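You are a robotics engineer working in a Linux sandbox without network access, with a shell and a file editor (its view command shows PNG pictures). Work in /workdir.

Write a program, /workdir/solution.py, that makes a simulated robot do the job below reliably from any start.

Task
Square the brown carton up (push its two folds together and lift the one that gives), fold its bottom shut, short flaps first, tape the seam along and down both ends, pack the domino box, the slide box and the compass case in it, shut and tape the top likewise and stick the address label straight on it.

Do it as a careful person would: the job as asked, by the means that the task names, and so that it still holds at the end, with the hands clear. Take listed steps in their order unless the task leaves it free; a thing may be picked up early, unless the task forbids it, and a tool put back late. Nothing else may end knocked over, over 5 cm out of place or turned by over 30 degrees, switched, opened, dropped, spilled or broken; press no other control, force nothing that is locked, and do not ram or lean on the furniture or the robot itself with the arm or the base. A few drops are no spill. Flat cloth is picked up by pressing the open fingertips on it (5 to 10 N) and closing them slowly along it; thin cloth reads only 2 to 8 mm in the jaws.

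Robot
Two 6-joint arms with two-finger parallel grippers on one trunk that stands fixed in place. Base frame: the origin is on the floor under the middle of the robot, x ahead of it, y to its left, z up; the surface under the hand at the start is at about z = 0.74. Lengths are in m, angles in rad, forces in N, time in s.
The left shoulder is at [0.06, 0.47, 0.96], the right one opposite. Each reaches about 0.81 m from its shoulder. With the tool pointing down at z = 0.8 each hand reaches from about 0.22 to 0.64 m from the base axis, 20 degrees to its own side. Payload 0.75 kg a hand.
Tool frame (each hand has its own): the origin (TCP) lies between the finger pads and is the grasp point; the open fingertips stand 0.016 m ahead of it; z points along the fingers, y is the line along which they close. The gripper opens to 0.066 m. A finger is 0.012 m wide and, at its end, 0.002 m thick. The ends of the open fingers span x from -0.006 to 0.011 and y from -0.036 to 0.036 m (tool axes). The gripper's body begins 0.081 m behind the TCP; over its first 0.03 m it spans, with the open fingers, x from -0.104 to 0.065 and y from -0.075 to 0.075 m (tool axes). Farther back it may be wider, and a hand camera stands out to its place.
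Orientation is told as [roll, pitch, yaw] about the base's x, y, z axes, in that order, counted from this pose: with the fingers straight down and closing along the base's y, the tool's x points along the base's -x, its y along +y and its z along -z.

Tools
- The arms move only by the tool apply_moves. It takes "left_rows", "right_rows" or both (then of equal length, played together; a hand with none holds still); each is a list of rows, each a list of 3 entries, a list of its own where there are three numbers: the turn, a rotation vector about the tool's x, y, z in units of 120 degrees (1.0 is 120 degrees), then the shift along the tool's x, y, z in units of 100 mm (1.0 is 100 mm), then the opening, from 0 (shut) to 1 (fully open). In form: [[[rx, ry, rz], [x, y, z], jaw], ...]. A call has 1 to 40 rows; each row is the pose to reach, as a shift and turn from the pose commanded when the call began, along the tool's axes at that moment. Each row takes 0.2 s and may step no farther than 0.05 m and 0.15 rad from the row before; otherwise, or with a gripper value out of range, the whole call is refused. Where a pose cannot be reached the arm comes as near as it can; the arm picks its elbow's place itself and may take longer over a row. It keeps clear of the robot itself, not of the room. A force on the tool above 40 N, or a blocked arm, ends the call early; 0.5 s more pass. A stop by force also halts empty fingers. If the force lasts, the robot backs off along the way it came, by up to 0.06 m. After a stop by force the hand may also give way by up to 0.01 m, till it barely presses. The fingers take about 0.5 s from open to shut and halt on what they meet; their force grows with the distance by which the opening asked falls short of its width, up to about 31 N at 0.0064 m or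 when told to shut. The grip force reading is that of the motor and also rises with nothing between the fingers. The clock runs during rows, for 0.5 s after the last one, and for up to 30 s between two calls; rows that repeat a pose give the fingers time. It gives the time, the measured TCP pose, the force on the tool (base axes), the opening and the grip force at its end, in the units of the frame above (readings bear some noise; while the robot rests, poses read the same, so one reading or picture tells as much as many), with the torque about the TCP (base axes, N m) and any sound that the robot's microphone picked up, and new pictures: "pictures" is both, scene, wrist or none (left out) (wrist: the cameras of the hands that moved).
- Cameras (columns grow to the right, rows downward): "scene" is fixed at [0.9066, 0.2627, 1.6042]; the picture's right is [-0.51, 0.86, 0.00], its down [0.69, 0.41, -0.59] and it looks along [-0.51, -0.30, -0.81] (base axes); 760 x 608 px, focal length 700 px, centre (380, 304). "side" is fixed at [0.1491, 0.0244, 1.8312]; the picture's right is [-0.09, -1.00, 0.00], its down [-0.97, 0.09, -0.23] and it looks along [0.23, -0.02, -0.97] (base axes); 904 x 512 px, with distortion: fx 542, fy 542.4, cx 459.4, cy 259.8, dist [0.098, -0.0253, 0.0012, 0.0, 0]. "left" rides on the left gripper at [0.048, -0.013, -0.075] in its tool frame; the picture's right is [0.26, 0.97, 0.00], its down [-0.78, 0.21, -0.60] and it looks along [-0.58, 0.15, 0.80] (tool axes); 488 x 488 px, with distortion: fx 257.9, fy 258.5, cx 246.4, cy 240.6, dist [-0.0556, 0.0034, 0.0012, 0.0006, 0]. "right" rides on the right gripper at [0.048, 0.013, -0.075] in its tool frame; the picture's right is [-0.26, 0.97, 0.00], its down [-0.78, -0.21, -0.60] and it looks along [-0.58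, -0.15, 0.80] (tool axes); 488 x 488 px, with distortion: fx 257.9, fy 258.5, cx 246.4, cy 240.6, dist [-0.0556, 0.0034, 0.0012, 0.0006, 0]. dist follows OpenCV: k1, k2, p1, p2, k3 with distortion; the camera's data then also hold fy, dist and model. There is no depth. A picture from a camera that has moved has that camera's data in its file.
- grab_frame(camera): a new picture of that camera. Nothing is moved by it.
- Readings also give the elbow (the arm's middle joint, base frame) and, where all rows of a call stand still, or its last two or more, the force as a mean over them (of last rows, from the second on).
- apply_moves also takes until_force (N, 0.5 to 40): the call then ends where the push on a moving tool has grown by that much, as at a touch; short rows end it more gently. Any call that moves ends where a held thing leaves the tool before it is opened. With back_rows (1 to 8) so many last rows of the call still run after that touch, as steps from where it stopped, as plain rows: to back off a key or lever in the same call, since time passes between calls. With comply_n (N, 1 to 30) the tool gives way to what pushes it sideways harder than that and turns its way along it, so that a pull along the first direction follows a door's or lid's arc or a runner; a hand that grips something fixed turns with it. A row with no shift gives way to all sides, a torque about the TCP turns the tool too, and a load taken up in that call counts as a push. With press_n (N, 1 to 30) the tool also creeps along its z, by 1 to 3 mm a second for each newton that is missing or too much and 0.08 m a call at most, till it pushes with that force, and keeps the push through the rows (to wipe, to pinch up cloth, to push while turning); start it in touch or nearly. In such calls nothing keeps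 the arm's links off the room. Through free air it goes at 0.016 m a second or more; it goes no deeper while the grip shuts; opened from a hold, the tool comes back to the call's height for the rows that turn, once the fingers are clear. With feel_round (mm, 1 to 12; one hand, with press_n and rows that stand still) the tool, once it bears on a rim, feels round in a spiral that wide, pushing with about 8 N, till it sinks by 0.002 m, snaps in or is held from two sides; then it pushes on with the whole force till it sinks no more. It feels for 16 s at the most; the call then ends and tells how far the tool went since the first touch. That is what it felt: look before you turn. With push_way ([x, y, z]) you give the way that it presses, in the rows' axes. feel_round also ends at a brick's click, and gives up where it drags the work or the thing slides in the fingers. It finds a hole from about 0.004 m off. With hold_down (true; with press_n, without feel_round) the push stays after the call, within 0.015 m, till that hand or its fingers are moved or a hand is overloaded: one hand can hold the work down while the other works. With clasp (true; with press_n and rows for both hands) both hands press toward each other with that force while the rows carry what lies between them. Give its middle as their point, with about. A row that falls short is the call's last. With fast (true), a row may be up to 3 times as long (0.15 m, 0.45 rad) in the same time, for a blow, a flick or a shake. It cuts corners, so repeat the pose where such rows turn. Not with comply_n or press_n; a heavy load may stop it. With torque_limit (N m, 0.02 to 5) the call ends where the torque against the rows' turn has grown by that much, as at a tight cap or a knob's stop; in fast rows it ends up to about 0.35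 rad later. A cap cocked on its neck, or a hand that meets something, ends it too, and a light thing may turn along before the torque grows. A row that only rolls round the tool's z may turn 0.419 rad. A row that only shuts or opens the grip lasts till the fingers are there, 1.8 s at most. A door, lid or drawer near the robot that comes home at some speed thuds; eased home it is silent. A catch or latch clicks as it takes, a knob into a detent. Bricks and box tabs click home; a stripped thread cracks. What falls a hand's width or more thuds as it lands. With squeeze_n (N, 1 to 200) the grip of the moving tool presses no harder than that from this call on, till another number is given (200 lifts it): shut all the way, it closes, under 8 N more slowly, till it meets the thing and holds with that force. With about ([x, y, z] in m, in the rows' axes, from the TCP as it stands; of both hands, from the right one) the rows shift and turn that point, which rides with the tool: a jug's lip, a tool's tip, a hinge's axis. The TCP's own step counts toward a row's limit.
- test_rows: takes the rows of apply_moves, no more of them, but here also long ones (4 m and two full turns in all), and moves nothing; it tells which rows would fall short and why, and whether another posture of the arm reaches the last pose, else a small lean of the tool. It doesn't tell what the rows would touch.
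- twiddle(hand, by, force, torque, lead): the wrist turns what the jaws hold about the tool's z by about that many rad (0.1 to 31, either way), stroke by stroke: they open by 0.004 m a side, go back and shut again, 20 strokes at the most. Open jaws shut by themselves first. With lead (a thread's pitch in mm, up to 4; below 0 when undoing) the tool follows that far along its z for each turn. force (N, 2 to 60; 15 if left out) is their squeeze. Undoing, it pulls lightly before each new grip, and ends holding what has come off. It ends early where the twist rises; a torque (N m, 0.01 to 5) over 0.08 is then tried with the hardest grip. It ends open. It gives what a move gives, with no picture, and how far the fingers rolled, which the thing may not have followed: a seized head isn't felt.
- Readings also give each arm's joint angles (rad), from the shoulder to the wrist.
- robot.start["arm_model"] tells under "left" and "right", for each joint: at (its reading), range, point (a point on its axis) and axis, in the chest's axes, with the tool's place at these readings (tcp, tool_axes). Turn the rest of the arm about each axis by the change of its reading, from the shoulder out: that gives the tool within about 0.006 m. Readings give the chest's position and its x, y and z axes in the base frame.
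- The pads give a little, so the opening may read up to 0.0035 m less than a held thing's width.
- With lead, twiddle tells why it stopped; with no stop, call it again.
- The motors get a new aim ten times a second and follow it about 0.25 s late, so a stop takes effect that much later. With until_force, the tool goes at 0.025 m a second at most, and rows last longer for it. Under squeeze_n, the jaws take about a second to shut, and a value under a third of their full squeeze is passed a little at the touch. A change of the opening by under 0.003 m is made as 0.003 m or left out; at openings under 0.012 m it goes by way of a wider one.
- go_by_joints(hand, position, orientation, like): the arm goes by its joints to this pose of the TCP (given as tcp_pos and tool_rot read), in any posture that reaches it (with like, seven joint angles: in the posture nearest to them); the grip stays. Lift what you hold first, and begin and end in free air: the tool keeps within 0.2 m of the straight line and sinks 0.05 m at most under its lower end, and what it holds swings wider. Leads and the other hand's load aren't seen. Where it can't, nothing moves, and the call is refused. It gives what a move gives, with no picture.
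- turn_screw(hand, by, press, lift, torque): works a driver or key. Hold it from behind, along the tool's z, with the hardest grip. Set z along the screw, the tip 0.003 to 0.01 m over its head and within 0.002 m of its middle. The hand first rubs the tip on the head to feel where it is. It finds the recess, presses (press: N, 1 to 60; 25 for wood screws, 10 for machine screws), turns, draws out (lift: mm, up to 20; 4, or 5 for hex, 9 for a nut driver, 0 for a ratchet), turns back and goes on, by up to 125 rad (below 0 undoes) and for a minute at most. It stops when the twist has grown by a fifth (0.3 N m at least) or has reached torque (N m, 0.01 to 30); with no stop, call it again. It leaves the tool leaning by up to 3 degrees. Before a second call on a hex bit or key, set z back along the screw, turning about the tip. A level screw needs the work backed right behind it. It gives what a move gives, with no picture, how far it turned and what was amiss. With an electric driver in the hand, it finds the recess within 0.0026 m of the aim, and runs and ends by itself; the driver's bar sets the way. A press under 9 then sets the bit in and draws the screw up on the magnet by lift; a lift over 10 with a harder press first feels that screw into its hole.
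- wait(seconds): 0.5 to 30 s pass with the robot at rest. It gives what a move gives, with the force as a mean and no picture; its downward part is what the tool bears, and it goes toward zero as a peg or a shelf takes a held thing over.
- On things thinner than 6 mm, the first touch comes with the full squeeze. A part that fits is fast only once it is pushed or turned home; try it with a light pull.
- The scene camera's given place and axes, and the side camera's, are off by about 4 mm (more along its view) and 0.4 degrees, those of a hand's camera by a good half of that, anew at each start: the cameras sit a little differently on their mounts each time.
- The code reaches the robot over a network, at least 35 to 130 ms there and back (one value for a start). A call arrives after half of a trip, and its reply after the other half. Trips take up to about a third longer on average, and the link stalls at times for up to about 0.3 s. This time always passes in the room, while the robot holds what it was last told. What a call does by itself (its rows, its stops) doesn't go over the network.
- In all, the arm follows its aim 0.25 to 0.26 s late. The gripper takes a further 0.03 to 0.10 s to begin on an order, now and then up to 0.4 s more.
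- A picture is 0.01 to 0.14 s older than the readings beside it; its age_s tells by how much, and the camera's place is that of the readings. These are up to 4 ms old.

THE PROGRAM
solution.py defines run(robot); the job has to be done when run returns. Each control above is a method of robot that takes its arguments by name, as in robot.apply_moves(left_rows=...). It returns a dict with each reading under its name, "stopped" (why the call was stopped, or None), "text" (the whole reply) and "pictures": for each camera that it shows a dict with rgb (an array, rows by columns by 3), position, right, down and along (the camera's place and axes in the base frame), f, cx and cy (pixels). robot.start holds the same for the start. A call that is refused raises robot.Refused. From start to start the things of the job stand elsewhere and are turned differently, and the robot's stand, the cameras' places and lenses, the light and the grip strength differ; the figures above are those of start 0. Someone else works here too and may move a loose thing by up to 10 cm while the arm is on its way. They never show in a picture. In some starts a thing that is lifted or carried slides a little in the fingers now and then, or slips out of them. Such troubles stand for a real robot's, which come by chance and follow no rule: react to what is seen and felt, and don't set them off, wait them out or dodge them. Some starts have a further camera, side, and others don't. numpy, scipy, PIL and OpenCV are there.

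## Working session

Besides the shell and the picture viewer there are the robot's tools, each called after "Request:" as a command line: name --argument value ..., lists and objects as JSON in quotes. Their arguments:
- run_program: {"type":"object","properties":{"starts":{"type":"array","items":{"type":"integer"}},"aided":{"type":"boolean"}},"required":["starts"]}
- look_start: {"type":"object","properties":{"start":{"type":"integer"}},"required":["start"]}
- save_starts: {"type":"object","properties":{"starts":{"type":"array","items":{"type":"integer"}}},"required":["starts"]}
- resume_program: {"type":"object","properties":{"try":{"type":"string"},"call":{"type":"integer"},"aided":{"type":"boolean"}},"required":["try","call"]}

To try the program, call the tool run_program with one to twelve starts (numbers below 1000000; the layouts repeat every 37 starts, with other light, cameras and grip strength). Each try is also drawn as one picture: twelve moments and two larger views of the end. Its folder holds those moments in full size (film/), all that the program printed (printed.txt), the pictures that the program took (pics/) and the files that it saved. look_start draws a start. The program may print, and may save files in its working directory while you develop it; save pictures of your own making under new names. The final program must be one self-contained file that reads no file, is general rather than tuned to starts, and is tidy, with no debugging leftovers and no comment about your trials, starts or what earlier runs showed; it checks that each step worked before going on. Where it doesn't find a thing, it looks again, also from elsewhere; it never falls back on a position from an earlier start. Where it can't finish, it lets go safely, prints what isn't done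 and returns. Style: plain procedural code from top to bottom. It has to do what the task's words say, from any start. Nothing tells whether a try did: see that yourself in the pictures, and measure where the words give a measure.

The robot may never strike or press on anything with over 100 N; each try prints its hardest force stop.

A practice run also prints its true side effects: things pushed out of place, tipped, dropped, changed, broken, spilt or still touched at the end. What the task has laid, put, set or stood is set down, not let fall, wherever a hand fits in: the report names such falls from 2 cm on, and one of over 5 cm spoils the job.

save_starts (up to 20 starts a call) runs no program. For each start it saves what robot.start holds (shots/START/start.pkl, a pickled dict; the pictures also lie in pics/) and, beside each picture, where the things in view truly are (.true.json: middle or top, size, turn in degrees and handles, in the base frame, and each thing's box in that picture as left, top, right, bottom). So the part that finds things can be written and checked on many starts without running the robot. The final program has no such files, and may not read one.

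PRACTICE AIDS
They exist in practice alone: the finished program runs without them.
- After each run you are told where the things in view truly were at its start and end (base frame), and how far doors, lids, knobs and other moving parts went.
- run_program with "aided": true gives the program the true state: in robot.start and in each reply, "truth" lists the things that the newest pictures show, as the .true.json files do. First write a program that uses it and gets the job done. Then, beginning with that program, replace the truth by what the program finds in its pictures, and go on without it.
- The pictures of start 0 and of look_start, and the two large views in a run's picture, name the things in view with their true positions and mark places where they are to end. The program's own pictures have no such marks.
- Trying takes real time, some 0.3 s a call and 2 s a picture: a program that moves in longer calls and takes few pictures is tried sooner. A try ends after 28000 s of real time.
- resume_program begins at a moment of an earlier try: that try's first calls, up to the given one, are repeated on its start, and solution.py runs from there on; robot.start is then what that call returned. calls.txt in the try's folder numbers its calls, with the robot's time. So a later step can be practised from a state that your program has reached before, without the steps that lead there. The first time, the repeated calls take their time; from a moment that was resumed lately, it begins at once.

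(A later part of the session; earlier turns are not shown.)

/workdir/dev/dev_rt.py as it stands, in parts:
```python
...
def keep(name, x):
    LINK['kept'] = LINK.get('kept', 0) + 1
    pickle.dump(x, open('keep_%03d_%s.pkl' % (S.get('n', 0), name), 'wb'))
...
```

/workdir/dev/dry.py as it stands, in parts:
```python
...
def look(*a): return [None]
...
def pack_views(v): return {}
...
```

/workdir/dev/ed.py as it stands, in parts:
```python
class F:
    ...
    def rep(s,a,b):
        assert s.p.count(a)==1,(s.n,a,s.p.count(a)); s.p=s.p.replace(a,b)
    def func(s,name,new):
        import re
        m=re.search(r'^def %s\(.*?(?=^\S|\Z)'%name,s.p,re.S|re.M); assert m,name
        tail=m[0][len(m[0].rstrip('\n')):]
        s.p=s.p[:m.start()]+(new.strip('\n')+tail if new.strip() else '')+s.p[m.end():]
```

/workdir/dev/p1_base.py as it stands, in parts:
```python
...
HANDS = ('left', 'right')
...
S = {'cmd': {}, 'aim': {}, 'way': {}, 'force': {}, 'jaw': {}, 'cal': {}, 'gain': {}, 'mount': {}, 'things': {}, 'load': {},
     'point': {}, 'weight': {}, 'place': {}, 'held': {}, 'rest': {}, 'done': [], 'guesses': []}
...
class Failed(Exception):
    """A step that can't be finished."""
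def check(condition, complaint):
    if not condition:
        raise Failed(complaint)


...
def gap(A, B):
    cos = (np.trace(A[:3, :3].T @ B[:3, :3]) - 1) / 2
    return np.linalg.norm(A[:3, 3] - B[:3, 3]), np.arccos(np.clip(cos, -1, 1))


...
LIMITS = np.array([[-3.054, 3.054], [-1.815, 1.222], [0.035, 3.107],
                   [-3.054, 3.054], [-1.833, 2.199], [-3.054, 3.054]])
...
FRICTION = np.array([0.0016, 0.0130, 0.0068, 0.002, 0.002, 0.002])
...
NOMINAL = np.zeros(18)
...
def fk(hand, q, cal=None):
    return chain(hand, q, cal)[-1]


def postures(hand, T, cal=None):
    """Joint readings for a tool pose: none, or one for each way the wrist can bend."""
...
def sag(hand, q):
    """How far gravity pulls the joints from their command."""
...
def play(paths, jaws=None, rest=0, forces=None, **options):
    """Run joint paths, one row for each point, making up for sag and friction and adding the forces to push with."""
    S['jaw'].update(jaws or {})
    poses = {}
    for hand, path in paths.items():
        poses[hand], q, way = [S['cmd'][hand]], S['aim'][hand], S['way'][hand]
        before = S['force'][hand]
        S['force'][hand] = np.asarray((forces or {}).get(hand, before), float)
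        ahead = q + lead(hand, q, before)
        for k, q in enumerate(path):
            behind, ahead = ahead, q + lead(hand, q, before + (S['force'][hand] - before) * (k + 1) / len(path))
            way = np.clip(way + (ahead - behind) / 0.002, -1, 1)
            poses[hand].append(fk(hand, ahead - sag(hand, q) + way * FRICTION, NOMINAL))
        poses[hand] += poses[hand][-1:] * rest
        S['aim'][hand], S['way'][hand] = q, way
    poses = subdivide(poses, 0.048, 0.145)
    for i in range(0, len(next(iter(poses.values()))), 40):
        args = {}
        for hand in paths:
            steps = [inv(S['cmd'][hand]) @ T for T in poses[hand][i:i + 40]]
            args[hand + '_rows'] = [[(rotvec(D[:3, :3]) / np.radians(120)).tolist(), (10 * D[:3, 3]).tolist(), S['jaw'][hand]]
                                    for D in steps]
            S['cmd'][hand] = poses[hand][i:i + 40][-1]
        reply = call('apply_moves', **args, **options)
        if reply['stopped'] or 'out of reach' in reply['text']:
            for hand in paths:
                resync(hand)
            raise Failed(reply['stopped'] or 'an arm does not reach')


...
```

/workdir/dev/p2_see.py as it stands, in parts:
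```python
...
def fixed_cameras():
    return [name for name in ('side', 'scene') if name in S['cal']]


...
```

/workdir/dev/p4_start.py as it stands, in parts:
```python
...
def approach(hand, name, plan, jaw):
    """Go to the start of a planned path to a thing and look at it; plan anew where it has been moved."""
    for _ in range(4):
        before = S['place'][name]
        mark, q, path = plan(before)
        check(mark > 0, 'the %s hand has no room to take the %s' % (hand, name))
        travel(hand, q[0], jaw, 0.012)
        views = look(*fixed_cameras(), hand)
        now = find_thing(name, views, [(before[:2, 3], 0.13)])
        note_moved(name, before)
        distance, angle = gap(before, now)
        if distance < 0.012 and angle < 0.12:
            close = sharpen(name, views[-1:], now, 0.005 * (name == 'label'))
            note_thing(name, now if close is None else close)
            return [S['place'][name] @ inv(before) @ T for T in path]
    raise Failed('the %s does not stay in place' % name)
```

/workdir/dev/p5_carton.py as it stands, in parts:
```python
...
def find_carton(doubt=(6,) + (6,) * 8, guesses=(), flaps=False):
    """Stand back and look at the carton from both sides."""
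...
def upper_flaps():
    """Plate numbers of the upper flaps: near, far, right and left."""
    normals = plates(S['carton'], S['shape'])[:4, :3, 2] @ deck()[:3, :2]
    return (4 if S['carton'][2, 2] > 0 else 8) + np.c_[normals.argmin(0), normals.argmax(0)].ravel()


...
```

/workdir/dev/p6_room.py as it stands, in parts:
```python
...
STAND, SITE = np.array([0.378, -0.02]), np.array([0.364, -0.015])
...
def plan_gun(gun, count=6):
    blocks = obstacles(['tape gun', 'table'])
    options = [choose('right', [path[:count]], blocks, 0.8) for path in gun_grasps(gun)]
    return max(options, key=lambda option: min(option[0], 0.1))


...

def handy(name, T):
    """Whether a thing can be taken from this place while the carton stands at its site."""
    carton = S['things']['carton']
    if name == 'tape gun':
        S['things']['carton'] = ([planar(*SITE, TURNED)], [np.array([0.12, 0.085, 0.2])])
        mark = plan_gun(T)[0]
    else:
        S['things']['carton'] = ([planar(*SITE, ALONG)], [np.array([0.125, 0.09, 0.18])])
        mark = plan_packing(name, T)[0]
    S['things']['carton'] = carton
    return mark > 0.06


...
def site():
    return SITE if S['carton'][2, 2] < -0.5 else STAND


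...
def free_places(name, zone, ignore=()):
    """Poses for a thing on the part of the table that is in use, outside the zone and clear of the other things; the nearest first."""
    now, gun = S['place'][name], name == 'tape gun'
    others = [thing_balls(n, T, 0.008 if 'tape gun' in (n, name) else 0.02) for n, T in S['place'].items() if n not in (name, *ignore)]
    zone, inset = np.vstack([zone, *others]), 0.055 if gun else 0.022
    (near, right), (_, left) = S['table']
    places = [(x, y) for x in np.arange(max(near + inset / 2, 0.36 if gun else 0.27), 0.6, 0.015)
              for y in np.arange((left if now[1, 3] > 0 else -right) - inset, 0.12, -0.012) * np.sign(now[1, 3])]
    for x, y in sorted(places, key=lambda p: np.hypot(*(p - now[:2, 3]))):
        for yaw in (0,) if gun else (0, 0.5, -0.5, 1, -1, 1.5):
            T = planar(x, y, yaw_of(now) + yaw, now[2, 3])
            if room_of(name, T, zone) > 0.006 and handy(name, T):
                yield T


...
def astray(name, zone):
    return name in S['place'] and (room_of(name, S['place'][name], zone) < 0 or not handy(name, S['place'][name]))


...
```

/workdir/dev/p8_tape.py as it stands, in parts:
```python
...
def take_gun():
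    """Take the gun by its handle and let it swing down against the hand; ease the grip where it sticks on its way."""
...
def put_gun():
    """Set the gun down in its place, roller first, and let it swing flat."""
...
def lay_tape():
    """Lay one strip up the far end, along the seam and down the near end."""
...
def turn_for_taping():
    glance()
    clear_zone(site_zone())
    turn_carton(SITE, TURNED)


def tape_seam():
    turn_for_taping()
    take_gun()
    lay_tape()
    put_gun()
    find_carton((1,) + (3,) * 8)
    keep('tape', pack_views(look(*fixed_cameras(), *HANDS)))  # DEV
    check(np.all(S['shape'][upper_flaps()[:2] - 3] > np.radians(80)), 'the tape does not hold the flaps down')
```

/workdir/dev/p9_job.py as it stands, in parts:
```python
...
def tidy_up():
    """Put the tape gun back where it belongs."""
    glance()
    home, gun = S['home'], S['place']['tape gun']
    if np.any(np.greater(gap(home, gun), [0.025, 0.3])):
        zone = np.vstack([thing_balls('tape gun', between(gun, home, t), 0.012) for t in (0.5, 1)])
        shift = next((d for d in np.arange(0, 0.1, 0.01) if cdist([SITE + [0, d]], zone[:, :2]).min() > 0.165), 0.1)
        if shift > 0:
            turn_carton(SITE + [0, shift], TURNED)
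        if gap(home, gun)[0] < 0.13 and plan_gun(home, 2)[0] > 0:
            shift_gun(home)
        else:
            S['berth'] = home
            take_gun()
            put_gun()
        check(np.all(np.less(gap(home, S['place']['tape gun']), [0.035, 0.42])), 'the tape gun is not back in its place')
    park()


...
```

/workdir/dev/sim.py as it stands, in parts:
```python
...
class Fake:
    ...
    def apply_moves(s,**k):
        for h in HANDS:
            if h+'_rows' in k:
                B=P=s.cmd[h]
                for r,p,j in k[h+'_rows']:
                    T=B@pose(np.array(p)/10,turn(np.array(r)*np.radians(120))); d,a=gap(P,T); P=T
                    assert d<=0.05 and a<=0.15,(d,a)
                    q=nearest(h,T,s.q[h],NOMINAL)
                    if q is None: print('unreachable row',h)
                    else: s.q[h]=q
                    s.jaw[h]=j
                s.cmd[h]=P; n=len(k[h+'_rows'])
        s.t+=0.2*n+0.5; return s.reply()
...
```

```bash
cd /workdir/dev; cat > /tmp/e5.py <<'E'
from ed import F
with F('p6_room.py') as f:
    f.rep("0.055 if gun else 0.022", "0.055 if gun else 0.0")
    f.rep("max(near + inset / 2, 0.36 if gun else 0.27)", "max(near + 0.025, 0.36 if gun else 0.27)")
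    f.rep("key=lambda p: np.hypot(*(p - now[:2, 3]))):", "key=lambda p: np.hypot(*(p - now[:2, 3])) + (not right + 0.02 < p[1] < left - 0.02)):")
with F('p9_job.py') as f:
    f.rep("if gap(home, gun)[0] < 0.13 and plan_gun(home, 2)[0] > 0:", "if gap(home, gun)[0] < 0.18:")
with F('p8_tape.py') as f:
    f.func('tape_seam','''
def tape_seam():
    seam = 'bottom seam' if S['carton'][2, 2] > 0 else 'top seam'
    if seam not in S['done']:
        turn_for_taping()
        take_gun()
        lay_tape()
        S['done'].append(seam)
        put_gun()
    find_carton((1,) + (3,) * 8)
    keep('tape', pack_views(look(*fixed_cameras(), *HANDS)))  # DEV
    if np.any(S['shape'][upper_flaps()[:2] - 3] < np.radians(80)):
        S['done'].remove(seam)
        raise Failed('the tape does not hold the flaps down')
''')
with F('sim.py') as f:
    f.rep("print('unreachable row',h)","print('unreachable row',h,[(x.name,x.lineno) for x in traceback.extract_stack()[-6:-3]],[np.round(p,2) for p in postures(h,T,NOMINAL)][:1])")
E
PYTHONPATH=. python3 /tmp/e5.py; SH=1 OMP_NUM_THREADS=1 LOW=-0.02 python3 dry.py n 1 6 20 26 35 | uniq | cut -c1-250
```

```text
1 step 2 there is no room to put things aside t=0 cpu 3
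6 ok t=900 cpu 13 compass case [ 0.433 -0.373] [ 0.36 -0.393] slide box [0.274 0.357] [0.27 0.356] tape gun [ 0.408 -0.203] [ 0.36 -0.302]
20 ok t=931 cpu 13 compass case [ 0.505 -0.376] [ 0.52 -0.388] domino box [0.401 0.47 ] [0.4 0.477] tape gun [ 0.45 -0.167] [ 0.45 -0.309]
26 ok t=861 cpu 12 compass case [ 0.526 -0.319] [ 0.522 -0.327] tape gun [ 0.512 -0.144] [ 0.51 -0.236]
unreachable row right [('put_gun', 179), ('travel', 87), ('swing', 324)] [array([ 0.38,  0.57,  1.02,  0.02,  1.51, -3.04])]
unreachable row right [('tape_seam', 314), ('put_gun', 180), ('move', 308)] [array([ 0.38,  0.57,  1.07,  0.02,  1.48, -3.04])]
unreachable row right [('tape_seam', 314), ('put_gun', 180), ('move', 308)] [array([ 0.38,  0.57,  1.09,  0.02,  1.45, -3.04])]
unreachable row right [('tape_seam', 314), ('put_gun', 180), ('move', 308)] [array([ 0.38,  0.58,  1.12,  0.02,  1.42, -3.04])]
unreachable row right [('put_gun', 179), ('travel', 87), ('swing', 324)] [array([ 0.38,  0.57,  1.02,  0.02,  1.51, -3.04])]
unreachable row right [('tape_seam', 314), ('put_gun', 180), ('move', 308)] [array([ 0.38,  0.57,  1.07,  0.02,  1.48, -3.04])]
unreachable row right [('tape_seam', 314), ('put_gun', 180), ('move', 308)] [array([ 0.38,  0.57,  1.09,  0.02,  1.45, -3.04])]
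unreachable row right [('tape_seam', 314), ('put_gun', 180), ('move', 308)] [array([ 0.38,  0.58,  1.12,  0.02,  1.42, -3.04])]
35 ok t=855 cpu 11 domino box [0.364 0.424] [0.361 0.429] tape gun [ 0.463 -0.227] [ 0.495 -0.272]
```

```bash
cd /workdir/dev; cat > /tmp/e6.py <<'E'
from ed import F
with F('p6_room.py') as f:
    f.rep("max(near + 0.025, 0.36 if gun else 0.27)", "0.36 if gun else np.clip(near + 0.025, 0.27, SITE[0] - 0.045)")
with F('p1_base.py') as f:
    f.rep("poses[hand].append(fk(hand, ahead - sag(hand, q) + way * FRICTION, NOMINAL))", "poses[hand].append(fk(hand, np.clip(ahead - sag(hand, q) + way * FRICTION, *(LIMITS + [0.021, -0.021]).T), NOMINAL))")
E
PYTHONPATH=. python3 /tmp/e6.py; (SH=1 OMP_NUM_THREADS=1 LOW=-0.02 python3 dry.py n $(seq 0 18) > /tmp/d1.txt 2>&1 &) ; SH=1 OMP_NUM_THREADS=1 LOW=-0.02 python3 dry.py n $(seq 19 36) > /tmp/d2.txt 2>&1; sleep 15; cat /tmp/d1.txt /tmp/d2.txt | sed 's/compass case/C/g; s/tape gun/G/g; s/slide box/S/g; s/domino box/D/g; s/cpu [0-9]*//' | cut -c1-220
```

```text
0 ok t=851  S [0.312 0.182] [0.311 0.189] D [0.446 0.289] [0.431 0.285]
1 ok t=890  C [ 0.515 -0.285] [ 0.574 -0.292] D [0.484 0.44 ] [0.439 0.494] G [ 0.504 -0.153] [ 0.36 -0.261]
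2 ok t=859  C [ 0.358 -0.398] [ 0.285 -0.247] G [ 0.404 -0.254] [ 0.465 -0.348]
3 ok t=837  l-pack_box:-0.04 C [ 0.313 -0.446] [ 0.315 -0.452] D [0.39 0.351] [0.39 0.347]
4 ok t=850  G [ 0.475 -0.272] [ 0.54 -0.339]
5 ok t=810 
6 ok t=900  C [ 0.433 -0.373] [ 0.36 -0.393] S [0.274 0.357] [0.27 0.356] G [ 0.408 -0.203] [ 0.36 -0.302]
7 ok t=810  l-pack_box:-0.09
8 ok t=831  C [ 0.607 -0.453] [ 0.589 -0.45 ] S [0.338 0.247] [0.334 0.266]
9 ok t=808 
10 ok t=835  S [0.47 0.323] [0.375 0.333] G [ 0.446 -0.216] [ 0.465 -0.23 ]
11 ok t=808 
12 ok t=823  D [0.429 0.336] [0.408 0.394]
13 ok t=853  G [ 0.475 -0.182] [ 0.51 -0.216]
14 ok t=839  G [ 0.48 -0.184] [ 0.51 -0.23]
15 ok t=804 
16 ok t=868  l-square_up:-0.07 S [0.248 0.19 ] [0.27 0.19] D [0.364 0.308] [0.36 0.31] G [ 0.404 -0.353] [ 0.375 -0.381]
17 ok t=806 
18 ok t=803 
19 ok t=807 
20 ok t=931  C [ 0.505 -0.376] [ 0.52 -0.388] D [0.401 0.47 ] [0.4 0.477] G [ 0.45 -0.167] [ 0.45 -0.309]
21 ok t=878  S [0.359 0.184] [0.312 0.18 ] G [ 0.464 -0.327] [ 0.465 -0.364] G [ 0.465 -0.364] [ 0.465 -0.352] G [ 0.465 -0.352] [ 0.465 -0.34 ]
22 ok t=865  C [ 0.365 -0.365] [ 0.369 -0.37 ] G [ 0.454 -0.204] [ 0.51 -0.243]
23 ok t=834  G [ 0.45 -0.234] [ 0.495 -0.264]
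24 ok t=834  D [0.36 0.369] [0.364 0.37 ]
25 ok t=805  l-pack_box:-0.04
26 ok t=861  C [ 0.526 -0.319] [ 0.522 -0.327] G [ 0.512 -0.144] [ 0.51 -0.236]
27 ok t=838  S [0.325 0.289] [0.323 0.287] D [0.364 0.445] [0.368 0.443]
28 ok t=834  S [0.391 0.305] [0.332 0.304] G [ 0.447 -0.23 ] [ 0.45 -0.246]
29 ok t=808  l-pack_box:-0.03
30 ok t=840  G [ 0.461 -0.245] [ 0.51 -0.268]
31 ok t=827  S [0.471 0.462] [0.458 0.466]
32 ok t=836  C [ 0.377 -0.398] [ 0.378 -0.396] S [0.401 0.33 ] [0.363 0.331]
33 ok t=836  G [ 0.439 -0.254] [ 0.435 -0.283]
34 ok t=809 
35 ok t=855  D [0.364 0.424] [0.361 0.429] G [ 0.463 -0.227] [ 0.495 -0.272]
36 ok t=807 
```

```bash
cd /workdir/dev; cat > /tmp/e7.py <<'E'
from ed import F
with F('p6_room.py') as f:
    f.rep('''def handy(name, T):
    """Whether a thing can be taken from this place while the carton stands at its site."""''','''def handiness(name, T):
    """The mark for taking a thing from this place while the carton stands at its site."""''')
    f.rep("    return mark > 0.06\n","    return mark\n")
    f.rep("and handy(name, T):","and handiness(name, T) > 0.065:")
    f.rep("or not handy(name, S['place'][name]))","or handiness(name, S['place'][name]) < 0.025)")
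with F('p4_start.py') as f:
    f.rep("check(mark > 0, 'the %s hand has no room","check(mark > -0.04, 'the %s hand has no room")
E
PYTHONPATH=. python3 /tmp/e7.py; (SH=1 OMP_NUM_THREADS=1 LOW=-0.02 python3 dry.py n $(seq 0 18) > /tmp/d1.txt 2>&1 &) ; SH=1 OMP_NUM_THREADS=1 LOW=-0.02 python3 dry.py n $(seq 19 36) > /tmp/d2.txt 2>&1; sleep 15; cat /tmp/d1.txt /tmp/d2.txt | sed 's/compass case/C/g; s/tape gun/G/g; s/slide box/S/g; s/domino box/D/g; s/cpu [0-9]*//; s/\[[^]]*\] \[/[/g' | cut -c1-220 | paste - - ; python3 build.py 14
```

```text
19 ok t=807 	20 ok t=913  l-pack_box:-0.04 C [ 0.52 -0.388] G [ 0.45 -0.309]
21 ok t=877  S [0.312 0.18 ] G [ 0.48 -0.364]	22 ok t=865  C [ 0.369 -0.37 ] G [ 0.51 -0.243]
23 ok t=834  G [ 0.495 -0.264]	24 ok t=834  D [0.364 0.37 ]
25 ok t=805  l-pack_box:-0.04	26 ok t=861  C [ 0.522 -0.327] G [ 0.51 -0.236]
27 step 9 an arm does not reach t=414  l-pack_box:-0.04	28 ok t=834  S [0.332 0.304] G [ 0.45 -0.246]
29 ok t=808  l-pack_box:-0.03	30 ok t=840  G [ 0.51 -0.268]
31 ok t=827  S [0.458 0.466]	32 ok t=836  C [ 0.378 -0.396] S [0.363 0.331]
33 ok t=836  G [ 0.435 -0.283]	34 ok t=809 
35 ok t=840  l-pack_box:-0.04 G [ 0.495 -0.272]	36 ok t=807 
```

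```bash
cd /workdir/dev; cat /tmp/d1.txt | sed 's/compass case/C/g; s/tape gun/G/g; s/slide box/S/g; s/domino box/D/g; s/cpu [0-9]*//; s/\[[^]]*\] \[/[/g' | cut -c1-220 | paste - - ; OMP_NUM_THREADS=1 SET="traceback.format_exc=lambda: ' '.join('%s:%d'%(f.name,f.lineno) for f in traceback.extract_tb(sys.exc_info()[2]))" python3 dry.py v 27 | cut -c1-600 | head -1
```

```text
0 ok t=851  S [0.311 0.189] D [0.431 0.285]	1 ok t=890  C [ 0.574 -0.292] D [0.439 0.494] G [ 0.36 -0.261]
2 ok t=859  C [ 0.285 -0.247] G [ 0.465 -0.348]	3 ok t=823  l-pack_box:-0.04 C [ 0.315 -0.452]
4 ok t=850  G [ 0.54 -0.339]	5 ok t=810 
6 ok t=900  C [ 0.36 -0.393] S [0.27 0.356] G [ 0.36 -0.302]	7 ok t=810  l-pack_box:-0.09
8 ok t=831  C [ 0.589 -0.45 ] S [0.334 0.266]	9 ok t=808 
10 ok t=835  S [0.375 0.333] G [ 0.465 -0.23 ]	11 ok t=808 
12 ok t=823  D [0.408 0.394]	13 ok t=853  G [ 0.51 -0.216]
14 ok t=839  G [ 0.51 -0.23]	15 ok t=804 
16 ok t=849  l-square_up:-0.07 l-pack_box:-0.04 S [0.27 0.19] G [ 0.375 -0.381]	17 ok t=806 
18 ok t=803 	
27 step 9 <module>:55 pack:50 pack_box:29 take_box:120 move:307 check:29 t=414 cpu 6 l-fold_other_flaps:-0.01 l-turn_over:0.01 l-pack_box:-0.04
```

```bash
cd /workdir/dev; sed -i 's/handiness(name, T) > 0.065/handiness(name, T) > 0.072/; s/\[name\]) < 0.025)/[name]) < 0.055)/' p6_room.py; sed -i "s/check(mark > -0.04, 'the %s hand/check(mark > -0.02, 'the %s hand/" p4_start.py; cat > dryall.sh <<'E'
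#!/bin/bash
cd /workdir/dev
SH=${SH-1} OMP_NUM_THREADS=1 LOW=${LOW--0.02} python3 dry.py n $(seq 0 18) > /tmp/d1.txt 2>&1 &
SH=${SH-1} OMP_NUM_THREADS=1 LOW=${LOW--0.02} python3 dry.py n $(seq 19 36) > /tmp/d2.txt 2>&1; wait
cat /tmp/d1.txt /tmp/d2.txt | sed 's/compass case/C/g; s/tape gun/G/g; s/slide box/S/g; s/domino box/D/g; s/cpu [0-9]*//; s/t=[0-9]* //; s/\[[^]]*\]//g' | tr -s ' ' | cut -c1-220 | tr '\n' '|'; echo
E
chmod +x dryall.sh; ./dryall.sh; python3 build.py 14
```

```text
0 ok S D |1 ok C D G |2 ok C G |3 ok l-pack_box:-0.04 C |4 ok G |5 ok |6 ok C S G |7 ok l-pack_box:-0.09|8 ok C S |9 ok |10 ok S G |11 ok |12 ok D |13 ok G |14 ok G |15 ok |16 ok l-square_up:-0.07 S D G |17 ok |18 ok |19 ok |20 ok C D G |21 ok S G G |22 ok C G |23 ok G |24 ok D |25 ok l-pack_box:-0.04|26 ok C G |27 ok S D |28 ok S G |29 ok l-pack_box:-0.03|30 ok G |31 ok S |32 ok C S |33 ok G |34 ok |35 ok D G |36 ok |
```

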